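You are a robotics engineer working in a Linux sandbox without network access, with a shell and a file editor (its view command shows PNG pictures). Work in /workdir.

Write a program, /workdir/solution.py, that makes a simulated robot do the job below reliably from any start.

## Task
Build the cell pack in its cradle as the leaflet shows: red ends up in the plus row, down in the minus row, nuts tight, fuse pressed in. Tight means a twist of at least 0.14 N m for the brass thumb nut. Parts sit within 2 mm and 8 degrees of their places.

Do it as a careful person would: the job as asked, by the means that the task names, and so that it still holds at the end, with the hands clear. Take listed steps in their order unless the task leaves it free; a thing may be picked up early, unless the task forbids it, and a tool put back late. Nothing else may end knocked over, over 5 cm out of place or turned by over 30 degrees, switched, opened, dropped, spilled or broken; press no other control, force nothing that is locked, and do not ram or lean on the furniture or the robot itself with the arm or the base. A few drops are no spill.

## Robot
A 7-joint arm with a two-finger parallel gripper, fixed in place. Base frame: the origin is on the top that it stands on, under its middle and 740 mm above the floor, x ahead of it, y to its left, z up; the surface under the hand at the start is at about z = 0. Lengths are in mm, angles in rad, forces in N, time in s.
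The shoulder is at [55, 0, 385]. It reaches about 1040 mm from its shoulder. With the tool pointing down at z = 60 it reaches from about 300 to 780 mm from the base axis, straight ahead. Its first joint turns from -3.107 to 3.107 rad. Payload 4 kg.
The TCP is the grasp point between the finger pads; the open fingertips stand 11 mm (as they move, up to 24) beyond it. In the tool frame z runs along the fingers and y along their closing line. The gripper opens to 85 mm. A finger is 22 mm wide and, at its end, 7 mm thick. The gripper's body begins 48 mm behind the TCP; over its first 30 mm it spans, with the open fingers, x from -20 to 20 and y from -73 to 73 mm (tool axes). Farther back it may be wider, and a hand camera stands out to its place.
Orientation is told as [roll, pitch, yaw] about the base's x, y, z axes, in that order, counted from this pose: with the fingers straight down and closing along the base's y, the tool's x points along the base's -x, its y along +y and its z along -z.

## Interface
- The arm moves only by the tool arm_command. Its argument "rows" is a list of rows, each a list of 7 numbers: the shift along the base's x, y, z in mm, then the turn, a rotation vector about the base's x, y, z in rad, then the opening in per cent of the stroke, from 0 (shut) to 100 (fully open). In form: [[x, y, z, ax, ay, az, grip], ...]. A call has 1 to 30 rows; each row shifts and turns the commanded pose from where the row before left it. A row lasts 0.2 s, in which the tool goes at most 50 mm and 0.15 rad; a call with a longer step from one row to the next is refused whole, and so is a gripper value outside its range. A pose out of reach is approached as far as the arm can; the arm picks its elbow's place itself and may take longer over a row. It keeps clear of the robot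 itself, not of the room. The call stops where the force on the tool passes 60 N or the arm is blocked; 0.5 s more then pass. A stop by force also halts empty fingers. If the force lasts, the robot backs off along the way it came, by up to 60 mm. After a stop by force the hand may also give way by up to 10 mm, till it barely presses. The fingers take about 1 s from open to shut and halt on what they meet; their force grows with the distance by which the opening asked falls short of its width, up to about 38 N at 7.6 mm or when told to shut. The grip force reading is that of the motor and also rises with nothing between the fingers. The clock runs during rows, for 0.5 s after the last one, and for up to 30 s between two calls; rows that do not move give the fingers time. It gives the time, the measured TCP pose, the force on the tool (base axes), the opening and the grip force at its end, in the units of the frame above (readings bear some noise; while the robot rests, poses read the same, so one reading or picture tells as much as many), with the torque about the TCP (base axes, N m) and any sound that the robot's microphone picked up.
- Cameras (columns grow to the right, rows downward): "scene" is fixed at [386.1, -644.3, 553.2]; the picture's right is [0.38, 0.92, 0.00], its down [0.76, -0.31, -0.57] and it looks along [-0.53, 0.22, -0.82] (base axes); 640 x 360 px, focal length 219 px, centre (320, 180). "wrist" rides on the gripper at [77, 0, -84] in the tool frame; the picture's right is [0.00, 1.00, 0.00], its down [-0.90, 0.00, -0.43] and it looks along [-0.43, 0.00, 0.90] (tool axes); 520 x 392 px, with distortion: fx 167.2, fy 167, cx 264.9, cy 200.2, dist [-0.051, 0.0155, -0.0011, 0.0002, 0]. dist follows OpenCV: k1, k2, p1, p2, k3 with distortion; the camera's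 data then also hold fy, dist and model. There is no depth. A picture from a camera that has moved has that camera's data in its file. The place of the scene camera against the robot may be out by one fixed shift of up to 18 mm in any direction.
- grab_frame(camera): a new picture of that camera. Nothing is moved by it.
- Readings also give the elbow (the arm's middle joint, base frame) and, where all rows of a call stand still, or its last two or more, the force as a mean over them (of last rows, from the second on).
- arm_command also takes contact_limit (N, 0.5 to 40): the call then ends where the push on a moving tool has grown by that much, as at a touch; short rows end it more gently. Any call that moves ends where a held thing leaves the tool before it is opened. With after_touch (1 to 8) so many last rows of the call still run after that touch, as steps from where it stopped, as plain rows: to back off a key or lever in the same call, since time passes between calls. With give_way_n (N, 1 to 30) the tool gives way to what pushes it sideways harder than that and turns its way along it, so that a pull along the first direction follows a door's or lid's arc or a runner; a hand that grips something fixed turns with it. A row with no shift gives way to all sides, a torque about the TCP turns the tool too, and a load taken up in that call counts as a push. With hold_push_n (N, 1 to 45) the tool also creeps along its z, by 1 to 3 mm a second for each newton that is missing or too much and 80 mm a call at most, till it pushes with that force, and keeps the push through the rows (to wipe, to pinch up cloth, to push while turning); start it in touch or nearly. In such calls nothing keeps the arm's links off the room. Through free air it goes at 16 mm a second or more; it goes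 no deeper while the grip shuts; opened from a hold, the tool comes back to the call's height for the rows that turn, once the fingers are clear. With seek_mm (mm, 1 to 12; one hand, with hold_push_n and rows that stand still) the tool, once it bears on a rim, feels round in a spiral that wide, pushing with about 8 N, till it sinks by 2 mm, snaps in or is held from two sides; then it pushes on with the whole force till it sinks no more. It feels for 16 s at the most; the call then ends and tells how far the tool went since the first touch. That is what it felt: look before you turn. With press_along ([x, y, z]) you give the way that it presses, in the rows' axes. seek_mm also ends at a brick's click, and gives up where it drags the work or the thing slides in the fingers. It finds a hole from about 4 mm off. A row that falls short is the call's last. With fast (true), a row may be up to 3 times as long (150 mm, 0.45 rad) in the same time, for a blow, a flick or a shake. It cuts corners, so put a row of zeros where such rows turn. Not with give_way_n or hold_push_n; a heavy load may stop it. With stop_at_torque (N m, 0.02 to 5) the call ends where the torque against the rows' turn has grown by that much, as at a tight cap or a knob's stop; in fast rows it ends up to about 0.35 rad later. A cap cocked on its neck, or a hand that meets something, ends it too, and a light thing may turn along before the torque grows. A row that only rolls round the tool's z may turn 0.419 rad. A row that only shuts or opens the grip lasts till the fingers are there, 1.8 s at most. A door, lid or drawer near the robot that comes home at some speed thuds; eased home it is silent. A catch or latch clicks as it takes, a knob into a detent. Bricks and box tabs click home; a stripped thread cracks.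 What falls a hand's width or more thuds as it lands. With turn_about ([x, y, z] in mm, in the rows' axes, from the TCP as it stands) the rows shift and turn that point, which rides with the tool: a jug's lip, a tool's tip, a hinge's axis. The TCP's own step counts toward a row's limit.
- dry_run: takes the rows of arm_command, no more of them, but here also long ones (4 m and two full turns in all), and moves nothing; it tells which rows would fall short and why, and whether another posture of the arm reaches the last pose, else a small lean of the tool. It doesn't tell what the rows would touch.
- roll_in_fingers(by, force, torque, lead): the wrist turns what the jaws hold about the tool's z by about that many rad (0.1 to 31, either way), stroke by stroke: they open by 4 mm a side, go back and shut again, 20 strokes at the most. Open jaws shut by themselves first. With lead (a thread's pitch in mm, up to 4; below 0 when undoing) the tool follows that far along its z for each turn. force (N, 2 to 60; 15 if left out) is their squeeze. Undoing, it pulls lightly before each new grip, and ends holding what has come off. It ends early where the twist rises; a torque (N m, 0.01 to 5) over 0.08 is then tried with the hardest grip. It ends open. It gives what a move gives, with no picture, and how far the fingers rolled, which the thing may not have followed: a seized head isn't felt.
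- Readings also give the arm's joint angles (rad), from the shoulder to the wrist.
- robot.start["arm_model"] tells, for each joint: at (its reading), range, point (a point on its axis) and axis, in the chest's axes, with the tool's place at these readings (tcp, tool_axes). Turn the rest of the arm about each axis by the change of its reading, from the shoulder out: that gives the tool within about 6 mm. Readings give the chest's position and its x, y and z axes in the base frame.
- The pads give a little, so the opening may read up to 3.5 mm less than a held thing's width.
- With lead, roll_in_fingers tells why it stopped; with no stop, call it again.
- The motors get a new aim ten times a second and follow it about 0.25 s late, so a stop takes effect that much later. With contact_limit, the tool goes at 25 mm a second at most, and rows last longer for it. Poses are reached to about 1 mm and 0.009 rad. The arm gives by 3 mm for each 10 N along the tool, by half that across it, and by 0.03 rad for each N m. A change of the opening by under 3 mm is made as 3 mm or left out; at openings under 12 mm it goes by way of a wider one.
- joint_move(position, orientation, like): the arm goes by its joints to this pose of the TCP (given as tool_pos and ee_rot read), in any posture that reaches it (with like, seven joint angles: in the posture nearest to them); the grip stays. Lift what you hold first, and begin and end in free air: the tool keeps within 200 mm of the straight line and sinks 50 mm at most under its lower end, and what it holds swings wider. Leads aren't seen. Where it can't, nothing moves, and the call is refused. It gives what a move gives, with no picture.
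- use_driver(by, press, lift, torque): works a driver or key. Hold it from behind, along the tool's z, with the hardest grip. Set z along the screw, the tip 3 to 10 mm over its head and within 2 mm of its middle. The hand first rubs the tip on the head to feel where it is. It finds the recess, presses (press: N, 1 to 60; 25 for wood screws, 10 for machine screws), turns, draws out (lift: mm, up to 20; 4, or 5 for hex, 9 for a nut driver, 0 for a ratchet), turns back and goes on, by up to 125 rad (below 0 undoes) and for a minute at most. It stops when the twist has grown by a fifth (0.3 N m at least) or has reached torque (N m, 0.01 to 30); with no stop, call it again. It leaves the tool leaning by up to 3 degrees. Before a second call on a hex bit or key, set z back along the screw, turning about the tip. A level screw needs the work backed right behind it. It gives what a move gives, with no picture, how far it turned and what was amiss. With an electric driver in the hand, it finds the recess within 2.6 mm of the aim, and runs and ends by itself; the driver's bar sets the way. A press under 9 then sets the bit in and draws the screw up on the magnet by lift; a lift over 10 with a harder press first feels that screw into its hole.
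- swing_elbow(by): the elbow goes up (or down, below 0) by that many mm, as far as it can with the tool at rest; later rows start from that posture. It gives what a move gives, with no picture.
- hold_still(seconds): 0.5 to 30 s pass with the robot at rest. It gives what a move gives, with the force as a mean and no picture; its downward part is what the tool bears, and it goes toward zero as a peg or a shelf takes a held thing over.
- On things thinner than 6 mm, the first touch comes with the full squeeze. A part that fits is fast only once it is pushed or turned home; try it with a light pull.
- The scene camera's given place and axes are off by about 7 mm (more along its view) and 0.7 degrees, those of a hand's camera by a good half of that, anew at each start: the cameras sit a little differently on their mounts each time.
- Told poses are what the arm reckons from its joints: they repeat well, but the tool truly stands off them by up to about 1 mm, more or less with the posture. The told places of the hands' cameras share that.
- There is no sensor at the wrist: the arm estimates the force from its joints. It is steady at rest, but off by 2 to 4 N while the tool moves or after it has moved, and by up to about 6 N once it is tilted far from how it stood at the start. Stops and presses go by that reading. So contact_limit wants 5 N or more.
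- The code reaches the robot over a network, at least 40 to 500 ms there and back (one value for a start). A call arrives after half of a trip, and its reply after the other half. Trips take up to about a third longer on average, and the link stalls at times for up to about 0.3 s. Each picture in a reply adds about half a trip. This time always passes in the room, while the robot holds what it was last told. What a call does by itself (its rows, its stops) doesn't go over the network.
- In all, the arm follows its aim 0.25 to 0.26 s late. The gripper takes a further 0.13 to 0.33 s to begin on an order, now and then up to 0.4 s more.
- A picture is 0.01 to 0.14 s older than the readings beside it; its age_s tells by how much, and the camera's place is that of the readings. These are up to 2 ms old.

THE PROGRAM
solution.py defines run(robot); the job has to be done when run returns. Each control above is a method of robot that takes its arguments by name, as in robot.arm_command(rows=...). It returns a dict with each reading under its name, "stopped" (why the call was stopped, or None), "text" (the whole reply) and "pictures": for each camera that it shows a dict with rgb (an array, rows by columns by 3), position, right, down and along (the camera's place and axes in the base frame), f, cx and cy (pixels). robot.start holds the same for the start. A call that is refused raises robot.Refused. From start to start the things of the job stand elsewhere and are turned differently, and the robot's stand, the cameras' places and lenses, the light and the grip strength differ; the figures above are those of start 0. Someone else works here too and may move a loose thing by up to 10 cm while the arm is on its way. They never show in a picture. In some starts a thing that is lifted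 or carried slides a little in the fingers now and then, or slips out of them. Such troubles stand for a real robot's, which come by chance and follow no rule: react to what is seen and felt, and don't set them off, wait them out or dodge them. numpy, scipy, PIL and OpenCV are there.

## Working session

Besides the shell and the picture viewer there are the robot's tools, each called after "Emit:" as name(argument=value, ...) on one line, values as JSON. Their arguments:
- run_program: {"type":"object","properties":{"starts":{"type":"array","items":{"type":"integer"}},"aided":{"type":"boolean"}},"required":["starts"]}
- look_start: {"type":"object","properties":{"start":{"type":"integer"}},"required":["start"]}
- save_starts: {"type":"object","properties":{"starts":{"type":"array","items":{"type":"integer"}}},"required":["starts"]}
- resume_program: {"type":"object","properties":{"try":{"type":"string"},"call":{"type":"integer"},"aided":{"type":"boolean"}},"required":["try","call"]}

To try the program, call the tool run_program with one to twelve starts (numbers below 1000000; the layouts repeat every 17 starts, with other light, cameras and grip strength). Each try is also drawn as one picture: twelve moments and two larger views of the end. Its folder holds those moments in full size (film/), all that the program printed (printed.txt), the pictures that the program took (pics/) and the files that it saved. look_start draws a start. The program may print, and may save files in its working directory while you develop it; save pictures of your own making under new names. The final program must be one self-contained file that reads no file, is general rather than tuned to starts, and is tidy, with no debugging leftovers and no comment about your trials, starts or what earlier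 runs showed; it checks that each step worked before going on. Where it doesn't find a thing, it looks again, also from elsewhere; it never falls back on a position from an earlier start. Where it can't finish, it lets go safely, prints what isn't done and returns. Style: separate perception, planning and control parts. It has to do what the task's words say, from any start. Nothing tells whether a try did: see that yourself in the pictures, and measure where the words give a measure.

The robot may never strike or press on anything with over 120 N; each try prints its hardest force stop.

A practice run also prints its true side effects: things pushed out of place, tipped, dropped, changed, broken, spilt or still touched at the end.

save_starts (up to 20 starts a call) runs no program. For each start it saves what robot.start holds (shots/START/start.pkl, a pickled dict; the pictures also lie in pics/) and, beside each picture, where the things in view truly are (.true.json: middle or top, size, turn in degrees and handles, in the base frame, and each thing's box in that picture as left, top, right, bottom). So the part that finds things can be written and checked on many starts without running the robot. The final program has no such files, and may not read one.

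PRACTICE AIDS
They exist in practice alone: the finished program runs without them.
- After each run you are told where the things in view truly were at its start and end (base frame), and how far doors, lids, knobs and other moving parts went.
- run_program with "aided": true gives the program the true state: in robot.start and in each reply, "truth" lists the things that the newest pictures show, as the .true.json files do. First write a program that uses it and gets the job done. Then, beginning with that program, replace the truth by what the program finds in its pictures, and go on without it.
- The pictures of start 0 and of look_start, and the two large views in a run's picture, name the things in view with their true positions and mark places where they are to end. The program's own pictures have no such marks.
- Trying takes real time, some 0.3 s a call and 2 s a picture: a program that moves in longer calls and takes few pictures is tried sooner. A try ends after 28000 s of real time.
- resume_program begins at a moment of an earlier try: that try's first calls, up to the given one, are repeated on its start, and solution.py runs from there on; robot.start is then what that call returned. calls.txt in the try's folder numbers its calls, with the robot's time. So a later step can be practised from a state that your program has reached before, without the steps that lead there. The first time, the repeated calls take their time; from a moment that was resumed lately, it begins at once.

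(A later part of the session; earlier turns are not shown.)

Emit:
run_program(starts=[34,35,37,38,40,41,43,45,46])

```text
start 34: the program ran to its end; ended at 1094 s after 336 calls; force stops 0; side effects: none; picture: runs/021_start34/film.png
truly, at the start (base frame, mm): pack cell middle [121.0, -239.0, 33.0], turned -112.0 degrees; pack cell middle [251.0, -244.0, 43.0], turned -90.0 degrees; pack cell middle [209.0, -286.0, 43.0], turned -90.0 degrees; pack cell middle [337.0, -148.0, 43.0], turned 77.0 degrees; pack cell middle [209.0, -574.0, 43.0], turned -90.0 degrees; pack cell middle [232.0, -707.0, 43.0], turned -151.0 degrees; pack cell middle [193.0, -328.0, 43.0], turned -166.0 degrees; pack cell middle [251.0, -616.0, 43.0], turned -90.0 degrees; spacer sleeve middle [185.0, -437.0, 32.0], turned -105.0 degrees; bus bar middle [330.0, -240.0, 25.0], turned -85.0 degrees; spacer sleeve middle [228.0, -764.0, 32.0], turned 96.0 degrees; bus bar middle [408.0, -256.0, 23.0], turned 149.0 degrees; cell grid middle [338.0, -381.0, 21.0], turned -76.0 degrees; protection board middle [385.0, -605.0, 23.0], turned -95.0 degrees; brass thumb nut middle [340.0, -489.0, 15.0], turned 63.0 degrees; brass thumb nut middle [451.0, -458.0, 15.0], turned 97.0 degrees
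truly, at the end (base frame, mm): pack cell middle [270.0, -442.0, 49.0], turned -136.0 degrees; pack cell middle [271.0, -396.0, 49.0], turned -122.0 degrees; pack cell middle [270.0, -419.0, 49.0], turned -103.0 degrees; pack cell middle [270.0, -465.0, 49.0], turned -109.0 degrees; spacer sleeve middle [256.0, -372.0, 50.0], turned -153.0 degrees; bus bar middle [241.0, -431.0, 89.0], turned -91.0 degrees; spacer sleeve middle [255.0, -488.0, 50.0], turned 79.0 degrees; bus bar middle [271.0, -431.0, 89.0], turned 90.0 degrees; cell grid middle [256.0, -430.0, 78.0], turned -91.0 degrees; protection board middle [256.0, -430.0, 90.0], turned -91.0 degrees; brass thumb nut middle [256.0, -372.0, 92.0], turned 64.0 degrees; brass thumb nut middle [255.0, -488.0, 92.0], turned 50.0 degrees; blade fuse middle [256.0, -431.0, 98.0], turned -89.0 degrees; cell holder middle [255.0, -430.0, 53.0], turned -91.0 degrees; cell pack work board middle [305.0, -430.0, 13.0], turned -90.0 degrees; cell pack leaflet middle [572.0, -430.0, 133.0], turned -90.0 degrees
Looking again: the fingers didn't get down to the grid.
The cell pack is built.

start 35: the program ran to its end; ended at 37 s after 14 calls; force stops 0; side effects: none; picture: runs/021_start35/film.png
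truly, at the start (base frame, mm): pack cell middle [164.0, -196.0, 43.0], turned -132.0 degrees; pack cell middle [251.0, -194.0, 43.0], turned -90.0 degrees; pack cell middle [209.0, -236.0, 43.0], turned -90.0 degrees; pack cell middle [266.0, -160.0, 43.0], turned 59.0 degrees; pack cell middle [209.0, -524.0, 43.0], turned -90.0 degrees; pack cell middle [233.0, -678.0, 43.0], turned -53.0 degrees; pack cell middle [170.0, -370.0, 43.0], turned -87.0 degrees; pack cell middle [251.0, -566.0, 43.0], turned -90.0 degrees; spacer sleeve middle [125.0, -239.0, 22.0], turned 124.0 degrees; bus bar middle [301.0, -274.0, 18.0], turned 180.0 degrees; spacer sleeve middle [283.0, -577.0, 32.0], turned 64.0 degrees; bus bar middle [329.0, -170.0, 25.0], turned -91.0 degrees; cell grid middle [416.0, -339.0, 20.0], turned -88.0 degrees; protection board middle [385.0, -555.0, 23.0], turned -95.0 degrees; brass thumb nut middle [315.0, -540.0, 15.0], turned -90.0 degrees; brass thumb nut middle [315.0, -595.0, 15.0], turned -90.0 degrees
truly, at the end (base frame, mm): pack cell middle [164.0, -196.0, 43.0], turned -132.0 degrees; pack cell middle [251.0, -194.0, 43.0], turned -90.0 degrees; pack cell middle [209.0, -236.0, 43.0], turned -90.0 degrees; pack cell middle [266.0, -160.0, 43.0], turned 59.0 degrees; pack cell middle [209.0, -524.0, 43.0], turned -90.0 degrees; pack cell middle [233.0, -678.0, 43.0], turned -53.0 degrees; pack cell middle [170.0, -370.0, 43.0], turned -87.0 degrees; pack cell middle [251.0, -566.0, 43.0], turned -90.0 degrees; spacer sleeve middle [125.0, -239.0, 22.0], turned 124.0 degrees; bus bar middle [301.0, -274.0, 18.0], turned 180.0 degrees; spacer sleeve middle [283.0, -577.0, 32.0], turned 64.0 degrees; bus bar middle [329.0, -170.0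, 25.0], turned -91.0 degrees; cell grid middle [416.0, -339.0, 20.0], turned -88.0 degrees; protection board middle [385.0, -555.0, 23.0], turned -95.0 degrees; brass thumb nut middle [315.0, -540.0, 15.0], turned -90.0 degrees; brass thumb nut middle [315.0, -595.0, 15.0], turned -90.0 degrees
Stopped: the cradle is nowhere to be seen. Not done: plus cell 1, plus cell 2, plus cell 3, plus cell 4, minus cell 1, minus cell 2, minus cell 3, minus cell 4, sleeve 1, sleeve 2, grid, plus bar, minus bar, board, nut 1, nut 2, fuse.

start 37: the program ran to its end; ended at 1804 s after 656 calls; force stops 0; side effects: none; picture: runs/021_start37/film.png
truly, at the start (base frame, mm): pack cell middle [235.0, 161.0, 43.0], turned -120.0 degrees; pack cell middle [144.0, 251.0, 43.0], turned 0.0 degrees; pack cell middle [186.0, 209.0, 43.0], turned 0.0 degrees; pack cell middle [60.0, 286.0, 43.0], turned 68.0 degrees; pack cell middle [474.0, 209.0, 43.0], turned 0.0 degrees; pack cell middle [750.0, 209.0, 9.0], turned 94.0 degrees; pack cell middle [304.0, 197.0, 43.0], turned 74.0 degrees; pack cell middle [516.0, 251.0, 43.0], turned 0.0 degrees; spacer sleeve middle [85.0, 220.0, 32.0], turned 0.0 degrees; bus bar middle [155.0, 300.0, 18.0], turned 24.0 degrees; spacer sleeve middle [618.0, 187.0, 32.0], turned -67.0 degrees; bus bar middle [170.0, 444.0, 18.0], turned -167.0 degrees; cell grid middle [324.0, 388.0, 23.0], turned -20.0 degrees; protection board middle [505.0, 385.0, 23.0], turned -5.0 degrees; brass thumb nut middle [354.0, 440.0, 15.0], turned 118.0 degrees; brass thumb nut middle [483.0, 309.0, 15.0], turned -131.0 degrees
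truly, at the end (base frame, mm): pack cell middle [365.0, 270.0, 49.0], turned 77.0 degrees; pack cell middle [319.0, 271.0, 49.0], turned -59.0 degrees; pack cell middle [296.0, 271.0, 49.0], turned -31.0 degrees; pack cell middle [342.0, 270.0, 49.0], turned -26.0 degrees; spacer sleeve middle [388.0, 254.0, 50.0], turned -89.0 degrees; bus bar middle [331.0, 240.0, 89.0], turned -1.0 degrees; spacer sleeve middle [272.0, 256.0, 50.0], turned -78.0 degrees; bus bar middle [331.0, 271.0, 89.0], turned 179.0 degrees; cell grid middle [331.0, 255.0, 78.0], turned -1.0 degrees; protection board middle [330.0, 255.0, 90.0], turned -1.0 degrees; brass thumb nut middle [272.0, 256.0, 92.0], turned 22.0 degrees; brass thumb nut middle [388.0, 254.0, 92.0], turned 154.0 degrees; blade fuse middle [331.0, 255.0, 98.0], turned 2.0 degrees; cell holder middle [330.0, 255.0, 53.0], turned -1.0 degrees; cell pack work board middle [330.0, 305.0, 13.0], turned 0.0 degrees; cell pack leaflet middle [299.0, 578.0, 133.0], turned -1.0 degrees
Looking again: a move was refused (row 1 steps farther than a row can; nothing moved).
Looking again: the fingers didn't get down to the cell.
Looking again: the cell slipped out of the fingers.
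Looking again: a move was refused (row 1 steps farther than a row can; nothing moved).
Looking again: a move was refused (row 1 steps farther than a row can; nothing moved).
Looking again: a move was refused (row 1 steps farther than a row can; nothing moved).
Looking again: the cell slipped out of the fingers.
Looking again: the cell slipped out of the fingers.
Looking again: the cell isn't where it was.
The cell pack is built.

start 38: the program ran to its end; ended at 38 s after 14 calls; force stops 0; side effects: none; picture: runs/021_start38/film.png
truly, at the start (base frame, mm): pack cell middle [278.0, 199.0, 43.0], turned -125.0 degrees; pack cell middle [194.0, 251.0, 43.0], turned 0.0 degrees; pack cell middle [236.0, 209.0, 43.0], turned 0.0 degrees; pack cell middle [114.0, 268.0, 43.0], turned -172.0 degrees; pack cell middle [524.0, 209.0, 43.0], turned 0.0 degrees; pack cell middle [699.0, 231.0, 43.0], turned -104.0 degrees; pack cell middle [450.0, 194.0, 43.0], turned -2.0 degrees; pack cell middle [566.0, 251.0, 43.0], turned 0.0 degrees; spacer sleeve middle [340.0, 132.0, 22.0], turned -98.0 degrees; bus bar middle [204.0, 426.0, 18.0], turned -170.0 degrees; spacer sleeve middle [655.0, 229.0, 32.0], turned 98.0 degrees; bus bar middle [179.0, 339.0, 23.0], turned 21.0 degrees; cell grid middle [375.0, 375.0, 23.0], turned 3.0 degrees; protection board middle [555.0, 385.0, 23.0], turned -5.0 degrees; brass thumb nut middle [454.0, 441.0, 15.0], turned 24.0 degrees; brass thumb nut middle [595.0, 315.0, 15.0], turned 0.0 degrees
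truly, at the end (base frame, mm): pack cell middle [278.0, 199.0, 43.0], turned -125.0 degrees; pack cell middle [194.0, 251.0, 43.0], turned 0.0 degrees; pack cell middle [236.0, 209.0, 43.0], turned 0.0 degrees; pack cell middle [114.0, 268.0, 43.0], turned -172.0 degrees; pack cell middle [524.0, 209.0, 43.0], turned 0.0 degrees; pack cell middle [699.0, 231.0, 43.0], turned -104.0 degrees; pack cell middle [450.0, 194.0, 43.0], turned -2.0 degrees; pack cell middle [566.0, 251.0, 43.0], turned 0.0 degrees; spacer sleeve middle [340.0, 132.0, 22.0], turned -98.0 degrees; bus bar middle [204.0, 426.0, 18.0], turned -170.0 degrees; spacer sleeve middle [655.0, 229.0, 32.0], turned 98.0 degrees; bus bar middle [179.0, 339.0, 23.0], turned 21.0 degrees; cell grid middle [375.0, 375.0, 23.0], turned 3.0 degrees; protection board middle [555.0, 385.0, 23.0], turned -5.0 degrees; brass thumb nut middle [454.0, 441.0, 15.0], turned 24.0 degrees; brass thumb nut middle [595.0, 315.0, 15.0], turned 0.0 degrees
Stopped: the cradle is nowhere to be seen. Not done: plus cell 1, plus cell 2, plus cell 3, plus cell 4, minus cell 1, minus cell 2, minus cell 3, minus cell 4, sleeve 1, sleeve 2, grid, plus bar, minus bar, board, nut 1, nut 2, fuse.

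start 40: the program ran to its end; ended at 1039 s after 347 calls; force stops 0; side effects: none; picture: runs/021_start40/film.png
truly, at the start (base frame, mm): pack cell middle [288.0, 160.0, 43.0], turned -117.0 degrees; pack cell middle [194.0, 251.0, 43.0], turned 0.0 degrees; pack cell middle [236.0, 209.0, 43.0], turned 0.0 degrees; pack cell middle [144.0, 277.0, 43.0], turned 6.0 degrees; pack cell middle [524.0, 209.0, 43.0], turned 0.0 degrees; pack cell middle [711.0, 235.0, 43.0], turned -142.0 degrees; pack cell middle [585.0, 116.0, 33.0], turned -67.0 degrees; pack cell middle [566.0, 251.0, 43.0], turned 0.0 degrees; spacer sleeve middle [414.0, 122.0, 22.0], turned -18.0 degrees; bus bar middle [190.0, 330.0, 25.0], turned 5.0 degrees; spacer sleeve middle [713.0, 179.0, 32.0], turned -10.0 degrees; bus bar middle [162.0, 414.0, 18.0], turned -124.0 degrees; cell grid middle [406.0, 380.0, 21.0], turned 114.0 degrees; protection board middle [555.0, 385.0, 23.0], turned -5.0 degrees; brass thumb nut middle [462.0, 313.0, 15.0], turned 178.0 degrees; brass thumb nut middle [547.0, 300.0, 15.0], turned -172.0 degrees
truly, at the end (base frame, mm): pack cell middle [415.0, 270.0, 49.0], turned -59.0 degrees; pack cell middle [368.0, 271.0, 49.0], turned -54.0 degrees; pack cell middle [346.0, 271.0, 49.0], turned -28.0 degrees; pack cell middle [392.0, 270.0, 49.0], turned -31.0 degrees; spacer sleeve middle [438.0, 255.0, 50.0], turned -34.0 degrees; spacer sleeve middle [321.0, 256.0, 50.0], turned -24.0 degrees; bus bar middle [380.0, 271.0, 89.0], turned 179.0 degrees; cell grid middle [380.0, 255.0, 78.0], turned -1.0 degrees; protection board middle [380.0, 255.0, 90.0], turned -1.0 degrees; brass thumb nut middle [438.0, 254.0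, 92.0], turned 91.0 degrees; brass thumb nut middle [322.0, 255.0, 92.0], turned 66.0 degrees; blade fuse middle [380.0, 255.0, 98.0], turned -1.0 degrees; cell holder middle [380.0, 255.0, 53.0], turned 0.0 degrees; cell pack work board middle [380.0, 305.0, 13.0], turned 0.0 degrees; cell pack leaflet middle [380.0, 572.0, 133.0], turned 0.0 degrees; yellow small plug middle [-1.0, 206.0, 9.0], turned 180.0 degrees
Looking again: the nut slipped out of the fingers.
Looking again: the fingers didn't get the fuse.
The cell pack is built.

start 41: the program ran to its end; ended at 1043 s after 321 calls; force stops 0; side effects: none; picture: runs/021_start41/film.png
truly, at the start (base frame, mm): pack cell middle [289.0, 184.0, 43.0], turned -118.0 degrees; pack cell middle [194.0, 251.0, 43.0], turned 0.0 degrees; pack cell middle [236.0, 209.0, 43.0], turned 0.0 degrees; pack cell middle [104.0, 335.0, 43.0], turned 144.0 degrees; pack cell middle [524.0, 209.0, 43.0], turned 0.0 degrees; pack cell middle [541.0, 288.0, 43.0], turned -5.0 degrees; pack cell middle [565.0, 123.0, 33.0], turned 119.0 degrees; pack cell middle [566.0, 251.0, 43.0], turned 0.0 degrees; spacer sleeve middle [250.0, 174.0, 32.0], turned -130.0 degrees; bus bar middle [217.0, 442.0, 18.0], turned -6.0 degrees; spacer sleeve middle [671.0, 190.0, 32.0], turned 58.0 degrees; bus bar middle [196.0, 344.0, 23.0], turned -152.0 degrees; cell grid middle [414.0, 382.0, 22.0], turned -116.0 degrees; protection board middle [555.0, 385.0, 23.0], turned -5.0 degrees; brass thumb nut middle [499.0, 451.0, 15.0], turned -176.0 degrees; brass thumb nut middle [310.0, 404.0, 15.0], turned -77.0 degrees
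truly, at the end (base frame, mm): pack cell middle [369.0, 270.0, 49.0], turned -71.0 degrees; pack cell middle [415.0, 270.0, 49.0], turned -62.0 degrees; pack cell middle [346.0, 271.0, 49.0], turned -31.0 degrees; pack cell middle [392.0, 270.0, 49.0], turned -37.0 degrees; spacer sleeve middle [321.0, 256.0, 50.0], turned 42.0 degrees; bus bar middle [380.0, 271.0, 89.0], turned 179.0 degrees; cell grid middle [380.0, 255.0, 78.0], turned 179.0 degrees; protection board middle [380.0, 255.0, 90.0], turned 0.0 degrees; brass thumb nut middle [322.0, 256.0, 92.0], turned 110.0 degrees; brass thumb nut middle [438.0, 254.0, 92.0], turned 112.0 degrees; cell holder middle [380.0, 255.0, 53.0], turned -1.0 degrees; cell pack work board middle [380.0, 305.0, 13.0], turned 0.0 degrees; cell pack leaflet middle [356.0, 581.0, 133.0], turned -1.0 degrees; yellow small plug middle [-1.0, 206.0, 9.0], turned 180.0 degrees
Looking again: the fingers didn't get the plus bar.
The cell pack is built.

start 43: the program ran to its end; ended at 1055 s after 328 calls; force stops 0; side effects: none; picture: runs/021_start43/film.png
truly, at the start (base frame, mm): pack cell middle [299.0, 192.0, 43.0], turned -144.0 degrees; pack cell middle [194.0, 251.0, 43.0], turned 0.0 degrees; pack cell middle [236.0, 209.0, 43.0], turned 0.0 degrees; pack cell middle [236.0, 251.0, 43.0], turned 0.0 degrees; pack cell middle [524.0, 209.0, 43.0], turned 0.0 degrees; pack cell middle [719.0, 220.0, 43.0], turned 18.0 degrees; pack cell middle [481.0, 166.0, 43.0], turned -161.0 degrees; pack cell middle [566.0, 251.0, 43.0], turned 0.0 degrees; spacer sleeve middle [135.0, 220.0, 32.0], turned 0.0 degrees; bus bar middle [236.0, 320.0, 18.0], turned 20.0 degrees; spacer sleeve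 middle [635.0, 281.0, 32.0], turned 103.0 degrees; bus bar middle [190.0, 385.0, 25.0], turned -4.0 degrees; cell grid middle [396.0, 409.0, 20.0], turned 172.0 degrees; protection board middle [555.0, 385.0, 23.0], turned -5.0 degrees; brass thumb nut middle [520.0, 321.0, 15.0], turned 141.0 degrees; brass thumb nut middle [335.0, 321.0, 15.0], turned -92.0 degrees
truly, at the end (base frame, mm): pack cell middle [369.0, 270.0, 49.0], turned -66.0 degrees; pack cell middle [415.0, 270.0, 49.0], turned -59.0 degrees; pack cell middle [346.0, 271.0, 49.0], turned -25.0 degrees; pack cell middle [392.0, 270.0, 49.0], turned -34.0 degrees; spacer sleeve middle [437.0, 255.0, 50.0], turned -67.0 degrees; bus bar middle [381.0, 241.0, 89.0], turned 0.0 degrees; spacer sleeve middle [322.0, 256.0, 50.0], turned 72.0 degrees; bus bar middle [381.0, 270.0, 89.0], turned 0.0 degrees; cell grid middle [380.0, 255.0, 78.0], turned 180.0 degrees; protection board middle [380.0, 256.0, 90.0], turned -1.0 degrees; brass thumb nut middle [438.0, 255.0, 92.0], turned 66.0 degrees; brass thumb nut middle [322.0, 256.0, 92.0], turned 147.0 degrees; blade fuse middle [381.0, 256.0, 98.0], turned -1.0 degrees; cell holder middle [380.0, 255.0, 53.0], turned 0.0 degrees; cell pack work board middle [380.0, 305.0, 13.0], turned 0.0 degrees; cell pack leaflet middle [375.0, 576.0, 133.0], turned 1.0 degrees
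Looking again: the fingers didn't get the fuse.
The cell pack is built.

start 45: the program ran to its end; ended at 1066 s after 310 calls; force stops 0; side effects: none; picture: runs/021_start45/film.png
truly, at the start (base frame, mm): pack cell middle [273.0, 140.0, 33.0], turned 153.0 degrees; pack cell middle [194.0, 251.0, 43.0], turned 0.0 degrees; pack cell middle [236.0, 209.0, 43.0], turned 0.0 degrees; pack cell middle [147.0, 274.0, 43.0], turned -66.0 degrees; pack cell middle [524.0, 209.0, 43.0], turned 0.0 degrees; pack cell middle [728.0, 286.0, 43.0], turned -174.0 degrees; pack cell middle [381.0, 200.0, 43.0], turned -66.0 degrees; pack cell middle [566.0, 251.0, 43.0], turned 0.0 degrees; spacer sleeve middle [209.0, 134.0, 22.0], turned 75.0 degrees; bus bar middle [190.0, 330.0, 25.0], turned 5.0 degrees; spacer sleeve middle [708.0, 181.0, 32.0], turned -156.0 degrees; bus bar middle [244.0, 388.0, 18.0], turned 149.0 degrees; cell grid middle [375.0, 375.0, 23.0], turned 3.0 degrees; protection board middle [555.0, 385.0, 23.0], turned -5.0 degrees; brass thumb nut middle [428.0, 436.0, 15.0], turned -93.0 degrees; brass thumb nut middle [512.0, 444.0, 15.0], turned 160.0 degrees
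truly, at the end (base frame, mm): pack cell middle [369.0, 271.0, 49.0], turned -59.0 degrees; pack cell middle [415.0, 270.0, 49.0], turned -52.0 degrees; pack cell middle [392.0, 270.0, 49.0], turned -31.0 degrees; pack cell middle [347.0, 271.0, 49.0], turned -33.0 degrees; bus bar middle [381.0, 240.0, 89.0], turned -1.0 degrees; bus bar middle [381.0, 270.0, 89.0], turned 0.0 degrees; cell grid middle [381.0, 255.0, 78.0], turned -1.0 degrees; protection board middle [381.0, 255.0, 90.0], turned -1.0 degrees; brass thumb nut middle [438.0, 254.0, 92.0], turned 174.0 degrees; brass thumb nut middle [322.0, 256.0, 92.0], turned 66.0 degrees; blade fuse middle [381.0, 255.0, 98.0], turned 180.0 degrees; cell holder middle [380.0, 255.0, 53.0], turned -1.0 degrees; cell pack work board middle [380.0, 305.0, 13.0], turned 0.0 degrees; cell pack leaflet middle [365.0, 580.0, 133.0], turned 0.0 degrees; yellow small plug middle [-1.0, 206.0, 9.0], turned 180.0 degrees
The cell pack is built.

start 46: the program ran to its end; ended at 1173 s after 569 calls; force stops 0; side effects: none; picture: runs/021_start46/film.png
truly, at the start (base frame, mm): pack cell middle [342.0, 130.0, 33.0], turned -166.0 degrees; pack cell middle [194.0, 251.0, 43.0], turned 0.0 degrees; pack cell middle [236.0, 209.0, 43.0], turned 0.0 degrees; pack cell middle [236.0, 251.0, 43.0], turned 0.0 degrees; pack cell middle [524.0, 209.0, 43.0], turned 0.0 degrees; pack cell middle [688.0, 172.0, 43.0], turned 123.0 degrees; pack cell middle [415.0, 138.0, 33.0], turned -144.0 degrees; pack cell middle [566.0, 251.0, 43.0], turned 0.0 degrees; spacer sleeve middle [256.0, 156.0, 32.0], turned 154.0 degrees; bus bar middle [221.0, 355.0, 18.0], turned -177.0 degrees; spacer sleeve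 middle [599.0, 125.0, 22.0], turned -74.0 degrees; bus bar middle [240.0, 427.0, 18.0], turned 37.0 degrees; cell grid middle [375.0, 430.0, 16.0], turned 178.0 degrees; protection board middle [555.0, 385.0, 23.0], turned -5.0 degrees; brass thumb nut middle [528.0, 301.0, 15.0], turned -97.0 degrees; brass thumb nut middle [576.0, 321.0, 15.0], turned 108.0 degrees
truly, at the end (base frame, mm): pack cell middle [392.0, 241.0, 49.0], turned 169.0 degrees; pack cell middle [368.0, 271.0, 49.0], turned -58.0 degrees; pack cell middle [415.0, 271.0, 49.0], turned -58.0 degrees; pack cell middle [369.0, 241.0, 49.0], turned -44.0 degrees; pack cell middle [392.0, 271.0, 49.0], turned -33.0 degrees; pack cell middle [415.0, 241.0, 49.0], turned 115.0 degrees; pack cell middle [346.0, 241.0, 49.0], turned -161.0 degrees; pack cell middle [346.0, 271.0, 49.0], turned -28.0 degrees; spacer sleeve middle [438.0, 256.0, 50.0], turned 117.0 degrees; bus bar middle [381.0, 240.0, 89.0], turned -180.0 degrees; spacer sleeve middle [323.0, 256.0, 50.0], turned -116.0 degrees; bus bar middle [336.0, 304.0, 18.0], turned -3.0 degrees; cell grid middle [381.0, 256.0, 78.0], turned -180.0 degrees; protection board middle [555.0, 385.0, 23.0], turned -5.0 degrees; brass thumb nut middle [528.0, 301.0, 15.0], turned -97.0 degrees; blade fuse middle [475.0, 295.0, 13.0], turned 110.0 degrees
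Looking again: the cell slipped out of the fingers.
Looking again: the grid slipped out of the fingers.
Looking again: the fingers didn't get the plus bar.
Looking again: the plus bar slipped out of the fingers.
Looking again: the minus bar slipped out of the fingers.
Looking again: a pose is out of reach.
Looking again: the fingers didn't get the minus bar.
Looking again: a move was refused (row 1 steps farther than a row can; nothing moved).
Looking again: the minus bar slipped out of the fingers.
Looking again: no minus bar is seen where the fingers can get at it.
Looking again: no minus bar is seen where the fingers can get at it.
Looking again: no minus bar is seen where the fingers can get at it.
Stopped: no minus bar is seen where the fingers can get at it. Not done: minus bar, board, nut 1, nut 2, fuse.
```

```bash
cd /workdir && ls && wc -l src/*.py
```

```text
build.sh
crop.py
dev.sh
ds.py
dv.py
ed.py
exp1.py
lib0.py
m1.py
m2.py
meas.py
mont.py
ov.py
p1.py
p2.py
par.pkl
par2.pkl
pics
res.py
runs
rv.py
s1.py
s2.py
s3.py
s4.py
s5.py
s6.py
shots
solution.py
src
src_v1
src_v2
start0
t1.py
t10.py
t2.py
t3.py
t4.py
t5.py
t6.py
t7.py
t8.py
t9.py
tdbg.py
tf.py
tfu.py
tfu2.py
todd.py
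tplan.py
v
x1.py
x2.py
  196 src/a_geometry.py
  369 src/b_models.py
  304 src/c_perception.py
  221 src/d_finding.py
  421 src/e_planning.py
  361 src/f_control.py
   95 src/g_job.py
  101 src/y_dev.py
 2068 total
```

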